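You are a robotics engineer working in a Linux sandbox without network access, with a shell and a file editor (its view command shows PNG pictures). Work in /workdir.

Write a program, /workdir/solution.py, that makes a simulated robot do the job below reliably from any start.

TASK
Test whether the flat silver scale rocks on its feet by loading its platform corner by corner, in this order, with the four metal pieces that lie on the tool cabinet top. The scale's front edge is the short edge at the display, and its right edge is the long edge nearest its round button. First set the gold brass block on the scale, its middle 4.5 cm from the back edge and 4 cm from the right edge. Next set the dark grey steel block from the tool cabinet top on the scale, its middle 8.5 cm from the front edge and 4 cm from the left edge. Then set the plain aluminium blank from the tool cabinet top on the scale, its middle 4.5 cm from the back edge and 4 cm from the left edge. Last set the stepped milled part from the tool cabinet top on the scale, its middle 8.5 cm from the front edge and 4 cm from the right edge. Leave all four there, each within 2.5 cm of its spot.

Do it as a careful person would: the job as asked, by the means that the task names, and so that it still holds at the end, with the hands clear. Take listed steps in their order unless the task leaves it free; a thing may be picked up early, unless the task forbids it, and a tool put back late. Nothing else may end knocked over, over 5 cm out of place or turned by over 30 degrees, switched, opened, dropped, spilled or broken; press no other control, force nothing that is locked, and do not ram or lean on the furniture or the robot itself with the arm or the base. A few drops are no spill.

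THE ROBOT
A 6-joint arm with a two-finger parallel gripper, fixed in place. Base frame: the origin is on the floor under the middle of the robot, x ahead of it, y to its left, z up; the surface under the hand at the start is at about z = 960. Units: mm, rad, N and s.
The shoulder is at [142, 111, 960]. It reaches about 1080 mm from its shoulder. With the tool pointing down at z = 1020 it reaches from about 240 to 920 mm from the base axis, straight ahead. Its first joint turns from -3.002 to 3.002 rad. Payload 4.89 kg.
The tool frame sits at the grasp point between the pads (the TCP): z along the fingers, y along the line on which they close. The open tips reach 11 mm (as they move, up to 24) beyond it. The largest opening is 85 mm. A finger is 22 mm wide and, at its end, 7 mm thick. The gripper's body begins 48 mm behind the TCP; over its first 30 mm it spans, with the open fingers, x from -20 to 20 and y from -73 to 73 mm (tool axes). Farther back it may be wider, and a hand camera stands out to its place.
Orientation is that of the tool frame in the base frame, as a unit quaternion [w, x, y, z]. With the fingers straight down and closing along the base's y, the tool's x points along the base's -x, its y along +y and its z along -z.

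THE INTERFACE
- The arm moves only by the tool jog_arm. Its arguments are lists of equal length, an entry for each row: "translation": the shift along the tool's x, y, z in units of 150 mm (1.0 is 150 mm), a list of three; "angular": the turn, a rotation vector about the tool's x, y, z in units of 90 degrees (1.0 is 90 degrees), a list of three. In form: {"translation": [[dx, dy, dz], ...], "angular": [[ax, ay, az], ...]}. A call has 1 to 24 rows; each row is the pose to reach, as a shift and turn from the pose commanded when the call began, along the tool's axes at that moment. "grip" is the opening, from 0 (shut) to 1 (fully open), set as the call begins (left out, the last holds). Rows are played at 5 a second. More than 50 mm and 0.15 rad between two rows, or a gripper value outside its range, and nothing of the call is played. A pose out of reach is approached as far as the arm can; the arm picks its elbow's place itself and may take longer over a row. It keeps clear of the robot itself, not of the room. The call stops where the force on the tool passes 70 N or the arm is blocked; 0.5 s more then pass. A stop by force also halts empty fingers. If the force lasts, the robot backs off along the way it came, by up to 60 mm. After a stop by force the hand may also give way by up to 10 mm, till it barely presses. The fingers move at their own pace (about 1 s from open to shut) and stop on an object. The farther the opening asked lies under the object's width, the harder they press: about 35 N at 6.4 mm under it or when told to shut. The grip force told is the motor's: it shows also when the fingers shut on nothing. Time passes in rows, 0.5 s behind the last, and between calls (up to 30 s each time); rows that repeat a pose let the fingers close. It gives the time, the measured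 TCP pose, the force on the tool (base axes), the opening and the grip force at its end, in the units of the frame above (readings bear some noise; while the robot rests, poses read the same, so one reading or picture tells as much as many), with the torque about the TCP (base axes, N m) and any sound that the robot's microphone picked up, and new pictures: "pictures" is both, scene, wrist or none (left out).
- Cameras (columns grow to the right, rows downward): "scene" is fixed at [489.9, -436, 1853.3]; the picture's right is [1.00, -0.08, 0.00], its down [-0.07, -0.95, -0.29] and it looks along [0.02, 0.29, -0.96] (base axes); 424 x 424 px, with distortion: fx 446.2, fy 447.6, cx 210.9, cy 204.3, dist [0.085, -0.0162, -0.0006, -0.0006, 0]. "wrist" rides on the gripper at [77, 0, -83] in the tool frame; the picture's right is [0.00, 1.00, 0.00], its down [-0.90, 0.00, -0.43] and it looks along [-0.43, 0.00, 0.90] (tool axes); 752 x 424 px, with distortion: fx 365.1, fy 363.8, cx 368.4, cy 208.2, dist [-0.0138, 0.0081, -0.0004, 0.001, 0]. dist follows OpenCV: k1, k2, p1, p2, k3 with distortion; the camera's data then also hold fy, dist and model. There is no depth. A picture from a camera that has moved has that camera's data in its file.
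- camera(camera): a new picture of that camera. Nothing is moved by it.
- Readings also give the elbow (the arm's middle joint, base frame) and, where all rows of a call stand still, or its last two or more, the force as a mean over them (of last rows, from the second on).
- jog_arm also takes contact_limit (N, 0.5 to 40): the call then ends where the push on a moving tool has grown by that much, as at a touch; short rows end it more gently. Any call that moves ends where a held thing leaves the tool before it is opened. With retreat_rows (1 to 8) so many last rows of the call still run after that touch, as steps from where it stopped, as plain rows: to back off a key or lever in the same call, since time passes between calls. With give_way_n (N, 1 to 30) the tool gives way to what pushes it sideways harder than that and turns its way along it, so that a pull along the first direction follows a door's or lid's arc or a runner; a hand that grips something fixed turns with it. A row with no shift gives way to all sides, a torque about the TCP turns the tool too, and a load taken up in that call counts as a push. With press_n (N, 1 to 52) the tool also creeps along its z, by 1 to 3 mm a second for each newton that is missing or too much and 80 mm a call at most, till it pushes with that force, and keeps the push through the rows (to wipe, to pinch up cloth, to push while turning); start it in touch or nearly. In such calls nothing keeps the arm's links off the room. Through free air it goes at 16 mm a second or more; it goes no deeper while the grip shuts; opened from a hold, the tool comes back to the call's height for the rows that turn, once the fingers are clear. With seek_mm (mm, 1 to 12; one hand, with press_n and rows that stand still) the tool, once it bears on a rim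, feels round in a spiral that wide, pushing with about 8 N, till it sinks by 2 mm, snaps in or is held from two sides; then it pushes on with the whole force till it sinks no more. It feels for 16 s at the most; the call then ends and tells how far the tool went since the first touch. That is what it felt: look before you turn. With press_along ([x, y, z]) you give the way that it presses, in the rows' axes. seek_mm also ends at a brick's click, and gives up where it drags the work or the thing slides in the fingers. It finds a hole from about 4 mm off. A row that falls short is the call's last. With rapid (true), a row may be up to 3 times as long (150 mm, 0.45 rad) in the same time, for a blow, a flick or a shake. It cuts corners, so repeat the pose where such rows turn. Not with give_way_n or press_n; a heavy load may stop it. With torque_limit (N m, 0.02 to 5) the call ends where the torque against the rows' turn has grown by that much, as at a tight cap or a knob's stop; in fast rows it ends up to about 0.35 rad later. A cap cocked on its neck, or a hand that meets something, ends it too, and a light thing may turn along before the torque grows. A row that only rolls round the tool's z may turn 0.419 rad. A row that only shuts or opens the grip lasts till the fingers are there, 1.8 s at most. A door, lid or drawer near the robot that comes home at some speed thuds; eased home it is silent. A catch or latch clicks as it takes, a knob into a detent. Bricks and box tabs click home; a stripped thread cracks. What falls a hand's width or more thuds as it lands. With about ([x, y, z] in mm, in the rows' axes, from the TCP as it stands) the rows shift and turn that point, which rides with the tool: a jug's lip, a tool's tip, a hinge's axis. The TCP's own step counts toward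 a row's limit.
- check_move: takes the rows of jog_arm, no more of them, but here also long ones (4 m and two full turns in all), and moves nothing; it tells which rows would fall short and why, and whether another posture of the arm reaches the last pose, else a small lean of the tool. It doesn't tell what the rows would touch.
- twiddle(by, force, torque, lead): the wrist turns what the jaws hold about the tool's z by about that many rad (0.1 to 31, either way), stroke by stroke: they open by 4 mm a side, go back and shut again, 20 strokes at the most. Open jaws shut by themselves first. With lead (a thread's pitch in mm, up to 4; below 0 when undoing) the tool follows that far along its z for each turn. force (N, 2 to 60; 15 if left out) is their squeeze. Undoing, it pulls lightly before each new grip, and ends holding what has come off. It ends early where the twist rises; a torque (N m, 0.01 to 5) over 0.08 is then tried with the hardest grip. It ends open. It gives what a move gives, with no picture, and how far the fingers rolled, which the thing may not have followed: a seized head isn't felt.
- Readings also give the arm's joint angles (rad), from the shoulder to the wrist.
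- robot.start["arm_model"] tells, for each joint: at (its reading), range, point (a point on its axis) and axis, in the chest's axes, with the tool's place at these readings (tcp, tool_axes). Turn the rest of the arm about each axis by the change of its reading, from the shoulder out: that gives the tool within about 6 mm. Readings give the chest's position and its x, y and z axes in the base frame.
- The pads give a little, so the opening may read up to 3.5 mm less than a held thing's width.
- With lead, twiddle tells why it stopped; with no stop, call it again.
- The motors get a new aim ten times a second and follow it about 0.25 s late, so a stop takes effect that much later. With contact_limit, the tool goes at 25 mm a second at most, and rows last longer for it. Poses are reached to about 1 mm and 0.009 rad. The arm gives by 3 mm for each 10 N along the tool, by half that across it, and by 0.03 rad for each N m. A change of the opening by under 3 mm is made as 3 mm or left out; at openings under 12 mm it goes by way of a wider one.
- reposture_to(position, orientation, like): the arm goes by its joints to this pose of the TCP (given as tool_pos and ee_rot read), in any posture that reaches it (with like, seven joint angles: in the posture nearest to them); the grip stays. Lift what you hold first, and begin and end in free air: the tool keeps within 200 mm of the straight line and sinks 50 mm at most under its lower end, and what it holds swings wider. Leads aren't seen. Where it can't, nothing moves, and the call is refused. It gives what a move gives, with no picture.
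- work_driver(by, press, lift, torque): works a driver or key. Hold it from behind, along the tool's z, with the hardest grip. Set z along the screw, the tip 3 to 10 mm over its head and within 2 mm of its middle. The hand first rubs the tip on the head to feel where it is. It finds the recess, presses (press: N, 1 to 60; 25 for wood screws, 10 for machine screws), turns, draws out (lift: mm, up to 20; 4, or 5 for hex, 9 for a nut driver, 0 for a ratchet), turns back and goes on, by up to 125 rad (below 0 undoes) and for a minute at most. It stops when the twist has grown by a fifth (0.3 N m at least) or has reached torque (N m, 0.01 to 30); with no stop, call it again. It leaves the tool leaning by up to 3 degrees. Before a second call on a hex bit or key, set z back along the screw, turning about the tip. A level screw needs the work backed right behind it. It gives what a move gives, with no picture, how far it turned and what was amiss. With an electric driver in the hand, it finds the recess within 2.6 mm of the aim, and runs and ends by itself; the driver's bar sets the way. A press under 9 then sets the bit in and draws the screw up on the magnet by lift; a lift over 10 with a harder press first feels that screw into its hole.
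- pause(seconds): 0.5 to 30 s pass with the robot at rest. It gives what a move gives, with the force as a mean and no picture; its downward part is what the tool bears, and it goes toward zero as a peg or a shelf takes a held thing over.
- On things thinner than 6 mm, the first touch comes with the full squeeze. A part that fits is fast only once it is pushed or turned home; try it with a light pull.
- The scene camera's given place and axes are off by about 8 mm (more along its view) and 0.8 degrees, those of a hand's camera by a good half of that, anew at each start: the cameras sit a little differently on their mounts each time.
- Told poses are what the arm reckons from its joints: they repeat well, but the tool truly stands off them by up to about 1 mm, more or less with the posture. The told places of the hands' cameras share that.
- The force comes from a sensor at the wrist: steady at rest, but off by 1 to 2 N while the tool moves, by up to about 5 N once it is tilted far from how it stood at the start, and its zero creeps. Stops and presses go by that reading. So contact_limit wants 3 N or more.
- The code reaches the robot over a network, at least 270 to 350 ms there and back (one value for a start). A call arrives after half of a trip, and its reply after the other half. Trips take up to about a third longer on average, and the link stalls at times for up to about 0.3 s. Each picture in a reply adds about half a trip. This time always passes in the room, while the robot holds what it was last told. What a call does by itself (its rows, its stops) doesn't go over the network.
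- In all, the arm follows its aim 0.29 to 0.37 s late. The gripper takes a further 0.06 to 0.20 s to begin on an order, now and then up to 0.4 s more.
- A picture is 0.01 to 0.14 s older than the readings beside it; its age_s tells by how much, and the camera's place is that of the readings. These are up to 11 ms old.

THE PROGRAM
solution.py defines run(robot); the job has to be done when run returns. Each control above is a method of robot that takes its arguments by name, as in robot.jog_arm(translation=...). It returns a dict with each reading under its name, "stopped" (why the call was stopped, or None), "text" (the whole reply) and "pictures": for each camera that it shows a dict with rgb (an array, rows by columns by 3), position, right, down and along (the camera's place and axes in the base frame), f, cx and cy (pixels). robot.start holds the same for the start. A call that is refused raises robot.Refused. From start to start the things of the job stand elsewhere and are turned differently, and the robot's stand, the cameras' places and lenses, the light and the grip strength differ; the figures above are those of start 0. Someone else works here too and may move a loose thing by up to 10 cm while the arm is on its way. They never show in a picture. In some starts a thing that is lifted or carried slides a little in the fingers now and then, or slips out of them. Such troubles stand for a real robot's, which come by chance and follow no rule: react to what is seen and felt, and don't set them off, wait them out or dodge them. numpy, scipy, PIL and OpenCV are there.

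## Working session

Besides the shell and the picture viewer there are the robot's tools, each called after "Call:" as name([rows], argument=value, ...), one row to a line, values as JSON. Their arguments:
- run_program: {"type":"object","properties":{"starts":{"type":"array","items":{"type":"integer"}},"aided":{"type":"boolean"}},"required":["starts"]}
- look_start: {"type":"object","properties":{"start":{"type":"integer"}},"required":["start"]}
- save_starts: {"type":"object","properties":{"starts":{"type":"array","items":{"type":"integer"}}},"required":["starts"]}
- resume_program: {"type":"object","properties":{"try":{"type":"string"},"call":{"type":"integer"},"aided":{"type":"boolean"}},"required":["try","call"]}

Start 0 reads:
t: 0.0
tool_pos: [531.3, -179.8, 1184.5]
ee_rot: [0.002, 0.0, 1.0, 0.0]
contact_force: [0.0, 0.0, 0.0]
moment: [0.0, 0.0, 0.0]
grip_width: 85.1
grasp_force: 0.2
joint angles: [-0.634, -0.01, 0.0, 1.475, 1.468, 1.569, -0.634]
elbow: [61.1, 7.7, 1385.0]
chest position: [0.1, -0.0, 960.1]
chest axes: [[1.0, -0.0002, 0.0], [0.0002, 1.0, 0.0], [0.0, 0.0, 1.0]]
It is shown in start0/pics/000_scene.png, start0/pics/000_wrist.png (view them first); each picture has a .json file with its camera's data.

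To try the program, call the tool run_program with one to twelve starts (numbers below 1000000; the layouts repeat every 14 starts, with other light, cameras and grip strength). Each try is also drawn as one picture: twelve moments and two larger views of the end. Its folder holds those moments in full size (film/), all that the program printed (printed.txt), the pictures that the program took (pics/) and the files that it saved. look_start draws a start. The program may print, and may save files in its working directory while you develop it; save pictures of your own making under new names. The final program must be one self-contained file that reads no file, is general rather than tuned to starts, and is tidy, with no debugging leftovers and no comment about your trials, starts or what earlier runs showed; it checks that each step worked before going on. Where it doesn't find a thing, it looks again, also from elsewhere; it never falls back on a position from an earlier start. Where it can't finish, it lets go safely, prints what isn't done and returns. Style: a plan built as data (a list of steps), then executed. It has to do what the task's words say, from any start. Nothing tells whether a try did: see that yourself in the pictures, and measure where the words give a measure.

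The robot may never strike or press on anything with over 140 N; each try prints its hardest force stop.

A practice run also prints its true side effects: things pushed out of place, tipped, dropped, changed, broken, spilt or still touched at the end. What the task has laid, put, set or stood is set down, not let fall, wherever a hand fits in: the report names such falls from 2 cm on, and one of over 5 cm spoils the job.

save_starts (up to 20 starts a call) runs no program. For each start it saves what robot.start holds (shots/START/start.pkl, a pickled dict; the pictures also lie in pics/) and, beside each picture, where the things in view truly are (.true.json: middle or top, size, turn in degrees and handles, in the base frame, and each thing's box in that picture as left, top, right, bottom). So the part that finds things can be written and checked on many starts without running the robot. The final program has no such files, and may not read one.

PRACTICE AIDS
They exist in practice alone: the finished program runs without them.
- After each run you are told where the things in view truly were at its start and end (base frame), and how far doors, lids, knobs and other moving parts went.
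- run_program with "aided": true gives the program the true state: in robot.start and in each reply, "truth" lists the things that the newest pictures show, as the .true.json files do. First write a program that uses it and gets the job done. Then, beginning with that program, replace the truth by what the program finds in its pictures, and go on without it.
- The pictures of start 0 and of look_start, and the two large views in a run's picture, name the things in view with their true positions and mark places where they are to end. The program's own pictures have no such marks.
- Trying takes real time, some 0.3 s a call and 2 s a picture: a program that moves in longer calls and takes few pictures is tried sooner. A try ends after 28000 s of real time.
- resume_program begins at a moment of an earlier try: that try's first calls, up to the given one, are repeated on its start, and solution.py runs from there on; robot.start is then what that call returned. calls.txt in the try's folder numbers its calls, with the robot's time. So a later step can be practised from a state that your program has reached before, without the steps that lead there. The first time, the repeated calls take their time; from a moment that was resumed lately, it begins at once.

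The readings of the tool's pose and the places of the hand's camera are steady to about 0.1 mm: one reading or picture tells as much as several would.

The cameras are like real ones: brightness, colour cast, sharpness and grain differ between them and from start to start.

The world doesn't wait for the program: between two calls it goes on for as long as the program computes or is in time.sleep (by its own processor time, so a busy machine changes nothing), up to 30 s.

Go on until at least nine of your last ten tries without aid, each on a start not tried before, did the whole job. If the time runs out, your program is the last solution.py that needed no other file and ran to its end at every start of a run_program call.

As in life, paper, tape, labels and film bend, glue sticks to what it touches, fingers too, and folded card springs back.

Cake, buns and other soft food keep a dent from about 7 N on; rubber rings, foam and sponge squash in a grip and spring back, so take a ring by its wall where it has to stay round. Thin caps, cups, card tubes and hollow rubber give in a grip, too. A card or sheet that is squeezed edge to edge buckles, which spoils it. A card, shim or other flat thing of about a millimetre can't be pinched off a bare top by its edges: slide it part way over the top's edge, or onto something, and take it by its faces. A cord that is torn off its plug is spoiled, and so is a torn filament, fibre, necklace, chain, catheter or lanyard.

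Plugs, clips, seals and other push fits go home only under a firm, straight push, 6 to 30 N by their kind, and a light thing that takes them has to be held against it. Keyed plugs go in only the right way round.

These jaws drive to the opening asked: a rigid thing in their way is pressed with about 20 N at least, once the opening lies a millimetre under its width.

```bash
cd /workdir; ls -laR . | head -50; cat start0/pics/*.json; nproc; python3 -V
```

```text
.:
total 16
drwxr-xr-x  4 agent agent 4096 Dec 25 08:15 .
drwxr-xr-x 22 root  root  4096 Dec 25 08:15 ..
drwxr-xr-x  2 agent agent 4096 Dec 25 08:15 pics
drwxr-xr-x  3 agent agent 4096 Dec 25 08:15 start0

./pics:
total 8
drwxr-xr-x 2 agent agent 4096 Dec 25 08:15 .
drwxr-xr-x 4 agent agent 4096 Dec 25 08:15 ..

./start0:
total 12
drwxr-xr-x 3 agent agent 4096 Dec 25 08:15 .
drwxr-xr-x 4 agent agent 4096 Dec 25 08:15 ..
drwxr-xr-x 2 agent agent 4096 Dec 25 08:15 pics

./start0/pics:
total 640
drwxr-xr-x 2 agent agent   4096 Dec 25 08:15 .
drwxr-xr-x 3 agent agent   4096 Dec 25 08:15 ..
-rw-r--r-- 1 agent agent    274 Jan  1  1970 000_scene.json
-rw-r--r-- 1 agent agent 266284 Jan  1  1970 000_scene.png
-rw-r--r-- 1 agent agent    273 Jan  1  1970 000_wrist.json
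-rw-r--r-- 1 agent agent 365211 Jan  1  1970 000_wrist.png
{"position": [489.9, -436.0, 1853.3], "right": [0.997, -0.0768, 0.0], "down": [-0.0735, -0.9548, -0.2879], "along": [0.0221, 0.287, -0.9577], "f": 446.2, "cx": 210.9, "cy": 204.3, "fy": 447.6, "dist": [0.085, -0.0162, -0.0006, -0.0006, 0], "model": "radial", "age_s": 0.051}{"position": [454.7, -179.9, 1267.0], "right": [-0.0016, 1.0, -0.0011], "down": [0.9018, 0.002, 0.4322], "along": [0.4322, -0.0004, -0.9018], "f": 365.1, "cx": 368.4, "cy": 208.2, "fy": 363.8, "dist": [-0.0138, 0.0081, -0.0004, 0.001, 0], "model": "radial", "age_s": 0.028}2
Python 3.13.15
```

View /workdir/start0/pics/000_scene.png

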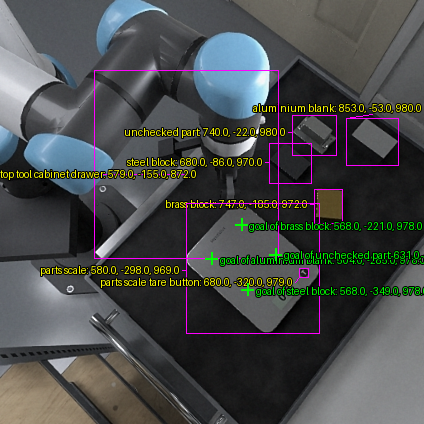

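View /workdir/start0/pics/000_wrist.png

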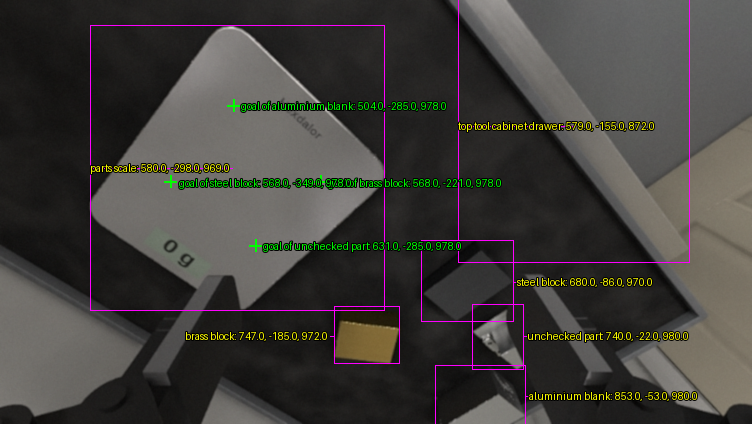

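Call:
save_starts(starts=[0,1,2,3,4,5,6,7,8,9,10,11,12,13,14,15,16,17,18,19])

```text
shots/0: start.pkl, pics/000_scene.true.json, pics/000_wrist.true.json
shots/1: start.pkl, pics/000_scene.true.json, pics/000_wrist.true.json
shots/2: start.pkl, pics/000_scene.true.json, pics/000_wrist.true.json
shots/3: start.pkl, pics/000_scene.true.json, pics/000_wrist.true.json
shots/4: start.pkl, pics/000_scene.true.json, pics/000_wrist.true.json
shots/5: start.pkl, pics/000_scene.true.json, pics/000_wrist.true.json
shots/6: start.pkl, pics/000_scene.true.json, pics/000_wrist.true.json
shots/7: start.pkl, pics/000_scene.true.json, pics/000_wrist.true.json
shots/8: start.pkl, pics/000_scene.true.json, pics/000_wrist.true.json
shots/9: start.pkl, pics/000_scene.true.json, pics/000_wrist.true.json
shots/10: start.pkl, pics/000_scene.true.json, pics/000_wrist.true.json
shots/11: start.pkl, pics/000_scene.true.json, pics/000_wrist.true.json
shots/12: start.pkl, pics/000_scene.true.json, pics/000_wrist.true.json
shots/13: start.pkl, pics/000_scene.true.json, pics/000_wrist.true.json
shots/14: start.pkl, pics/000_scene.true.json, pics/000_wrist.true.json
shots/15: start.pkl, pics/000_scene.true.json, pics/000_wrist.true.json
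shots/16: start.pkl, pics/000_scene.true.json, pics/000_wrist.true.json
shots/17: start.pkl, pics/000_scene.true.json, pics/000_wrist.true.json
shots/18: start.pkl, pics/000_scene.true.json, pics/000_wrist.true.json
shots/19: start.pkl, pics/000_scene.true.json, pics/000_wrist.true.json
```

```bash
cd /workdir; ls -R shots/0; cat shots/0/pics/000_scene.true.json; echo; cat shots/0/pics/000_wrist.true.json; python3 -c "
import pickle
d=pickle.load(open('shots/0/start.pkl','rb'))
for k,v in d.items():
    if k=='pictures':
        for c,p in v.items(): print(c,{a:(b.shape if a=='rgb' else b) for a,b in p.items()})
    else: print(k,v)
"; pip list 2>/dev/null
```

```text
shots/0:
pics
start.pkl

shots/0/pics:
000_scene.json
000_scene.png
000_scene.true.json
000_wrist.json
000_wrist.png
000_wrist.true.json
{"time_s": 0.0, "things": [{"name": "brass block", "centre": [747.0, -185.0, 972.0], "size": [50.0, 60.0, 25.0], "yaw": 171.0, "tilt": 0, "foot_top_z": [960.0, 985.0], "box": [314, 189, 342, 223]}, {"name": "parts scale pan", "top": [568.0, -285.0, 978.0], "size": [146.0, 140.0], "yaw": 45.0}, {"name": "steel block", "centre": [680.0, -86.0, 970.0], "size": [50.0, 70.0, 20.0], "yaw": 45.0, "tilt": 0, "foot_top_z": [960.0, 980.0], "box": [269, 143, 311, 183]}, {"name": "aluminium blank", "centre": [853.0, -53.0, 980.0], "size": [50.0, 80.0, 40.0], "yaw": 45.0, "tilt": 0, "foot_top_z": [960.0, 1000.0], "box": [346, 118, 398, 165]}, {"name": "unchecked part", "centre": [740.0, -22.0, 980.0], "size": [50.0, 80.0, 39.0], "yaw": 45.0, "tilt": 0, "foot_top_z": [960.0, 999.0], "box": [292, 115, 336, 155]}, {"name": "parts scale", "centre": [580.0, -298.0, 969.0], "size": [170.0, 220.0, 18.0], "yaw": 45.0, "tilt": 0, "foot_top_z": [960.0, 978.0], "box": [186, 203, 319, 333]}, {"name":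 "parts scale tare button", "centre": [680.0, -320.0, 979.0], "handles": [[680.0, -320.0, 981.0]], "moves": "slides", "axis": [0.0, 0.0, -1.0], "now": -0.0, "shut_open": [0.0, 2.0], "box": [299, 268, 308, 277]}, {"name": "top tool cabinet drawer", "centre": [579.0, -155.0, 872.0], "handles": [[464.0, -40.0, 912.0]], "moves": "slides", "axis": [-0.71, 0.71, 0.0], "now": 0.0, "shut_open": [0.0, 375.0], "box": [94, 70, 278, 258]}]}
{"time_s": 0.0, "things": [{"name": "brass block", "centre": [747.0, -185.0, 972.0], "size": [50.0, 60.0, 25.0], "yaw": 171.0, "tilt": 0, "foot_top_z": [960.0, 985.0], "box": [334, 306, 399, 363]}, {"name": "parts scale pan", "top": [568.0, -285.0, 978.0], "size": [146.0, 140.0], "yaw": 45.0}, {"name": "steel block", "centre": [680.0, -86.0, 970.0], "size": [50.0, 70.0, 20.0], "yaw": 45.0, "tilt": 0, "foot_top_z": [960.0, 980.0], "box": [421, 240, 513, 321]}, {"name": "aluminium blank", "centre": [853.0, -53.0, 980.0], "size": [50.0, 80.0, 40.0], "yaw": 45.0, "tilt": 0, "foot_top_z": [960.0, 1000.0], "box": [435, 365, 525, 426]}, {"name": "unchecked part", "centre": [740.0, -22.0, 980.0], "size": [50.0, 80.0, 39.0], "yaw": 45.0, "tilt": 0, "foot_top_z": [960.0, 999.0], "box": [472, 304, 523, 369]}, {"name": "parts scale", "centre": [580.0, -298.0, 969.0], "size": [170.0, 220.0, 18.0], "yaw": 45.0, "tilt": 0, "foot_top_z": [960.0, 978.0], "box": [90, 25, 384, 310]}, {"name": "parts scale tare button", "centre": [680.0, -320.0, 979.0], "handles": [[680.0, -320.0, 981.0]], "moves": "slides", "axis": [0.0, 0.0, -1.0], "now": -0.0, "shut_open": [0.0, 2.0]}, {"name": "top tool cabinet drawer", "centre": [579.0, -155.0, 872.0], "handles": [[464.0, -40.0, 912.0]], "moves": "slides", "axis": [-0.71, 0.71, 0.0], "now": 0.0, "shut_open": [0.0, 375.0], "box":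 [458, -10, 689, 262]}]}stopped None
text t: 0.0
tool_pos: [531.3, -179.8, 1184.5]
ee_rot: [0.002, 0.0, 1.0, 0.0]
contact_force: [0.0, 0.0, 0.0]
moment: [0.0, 0.0, 0.0]
grip_width: 85.1
grasp_force: 0.2
joint angles: [-0.634, -0.01, 0.0, 1.475, 1.468, 1.569, -0.634]
elbow: [61.1, 7.7, 1385.0]
chest position: [0.1, -0.0, 960.1]
chest axes: [[1.0, -0.0002, 0.0], [0.0002, 1.0, 0.0], [0.0, 0.0, 1.0]]
t 0.0
tool_pos [531.3, -179.8, 1184.5]
ee_rot [0.002, 0.0, 1.0, 0.0]
contact_force [0.0, 0.0, 0.0]
moment [0.0, 0.0, 0.0]
grip_width 85.1
grasp_force 0.2
joint angles [-0.634, -0.01, 0.0, 1.475, 1.468, 1.569, -0.634]
elbow [61.1, 7.7, 1385.0]
chest position [0.1, -0.0, 960.1]
chest axes [[1.0, -0.0002, 0.0], [0.0002, 1.0, 0.0], [0.0, 0.0, 1.0]]
scene {'position': array([ 489.9, -436. , 1853.3]), 'right': array([ 0.997 , -0.0768,  0.    ]), 'down': array([-0.0735, -0.9548, -0.2879]), 'along': array([ 0.0221,  0.287 , -0.9577]), 'f': 446.2, 'cx': 210.9, 'cy': 204.3, 'fy': 447.6, 'dist': array([ 0.085 , -0.0162, -0.0006, -0.0006,  0.    ]), 'model': 'radial', 'age_s': 0.051, 'rgb': (424, 424, 3)}
wrist {'position': array([ 454.7, -179.9, 1267. ]), 'right': array([-0.0016,  1.    , -0.0011]), 'down': array([0.9018, 0.002 , 0.4322]), 'along': array([ 4.322e-01, -4.000e-04, -9.018e-01]), 'f': 365.1, 'cx': 368.4, 'cy': 208.2, 'fy': 363.8, 'dist': array([-0.0138,  0.0081, -0.0004,  0.001 ,  0.    ]), 'model': 'radial', 'age_s': 0.028, 'rgb': (424, 752, 3)}
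arm_model {'at': [-0.63408, -0.01012, 0.0, 1.47498, 1.46747, 1.56957, -0.63408], 'range': [[-2.96706, 2.96706], [-1.65806, 1.95477], [0.0, 0.0], [0.03491, 2.86234], [-1.15192, 4.76475], [-2.96706, 2.96706], [-3.05433, 3.05433]], 'point': [[60.0, 0.0, 0.0], [141.8, 111.2, 0.0], [141.8, 111.2, 0.0], [60.7, 8.2, 425.0], [374.7, -222.8, 466.4], [450.0, -120.5, 466.4], [530.8, -179.8, 366.7]], 'axis': [[0.0, 0.0, 1.0], [0.5925, 0.8056, 0.0], [0.0, 0.0, 0.0], [0.5925, 0.8056, 0.0], [-0.5925, -0.8056, 0.0], [-0.8056, 0.5925, -0.0025], [0.0027, -0.0005, -1.0]], 'slides': [False, False, False, False, False, False, False], 'tcp': [531.2, -179.8, 224.6], 'tool_axes': [[-1.0, 0.0001, -0.0027], [0.0001, 1.0, -0.0005], [0.0027, -0.0005, -1.0]]}
```

```bash
cd /workdir; mkdir -p dev; cat > dev/mont.py <<'E'
import pickle,sys,numpy as np,cv2
def load(s): return pickle.load(open(f'/workdir/shots/{s}/start.pkl','rb'))
if __name__=='__main__':
    for name,rng in (('a',range(0,6)),('b',range(6,12)),('c',range(12,18))):
        rows=[]
        for s in rng:
            d=load(s); p=d['pictures']
            im=np.hstack([p['scene']['rgb'],p['wrist']['rgb']]).copy()
            cv2.putText(im,str(s),(5,25),0,1,(255,255,0),2)
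            rows.append(im)
        M=np.hstack([np.vstack(rows[:3]),np.vstack(rows[3:])])
        cv2.imwrite(f'dev/m_{name}.png',M[...,::-1])
E
python3 dev/mont.py
```

```text
(no output)
```

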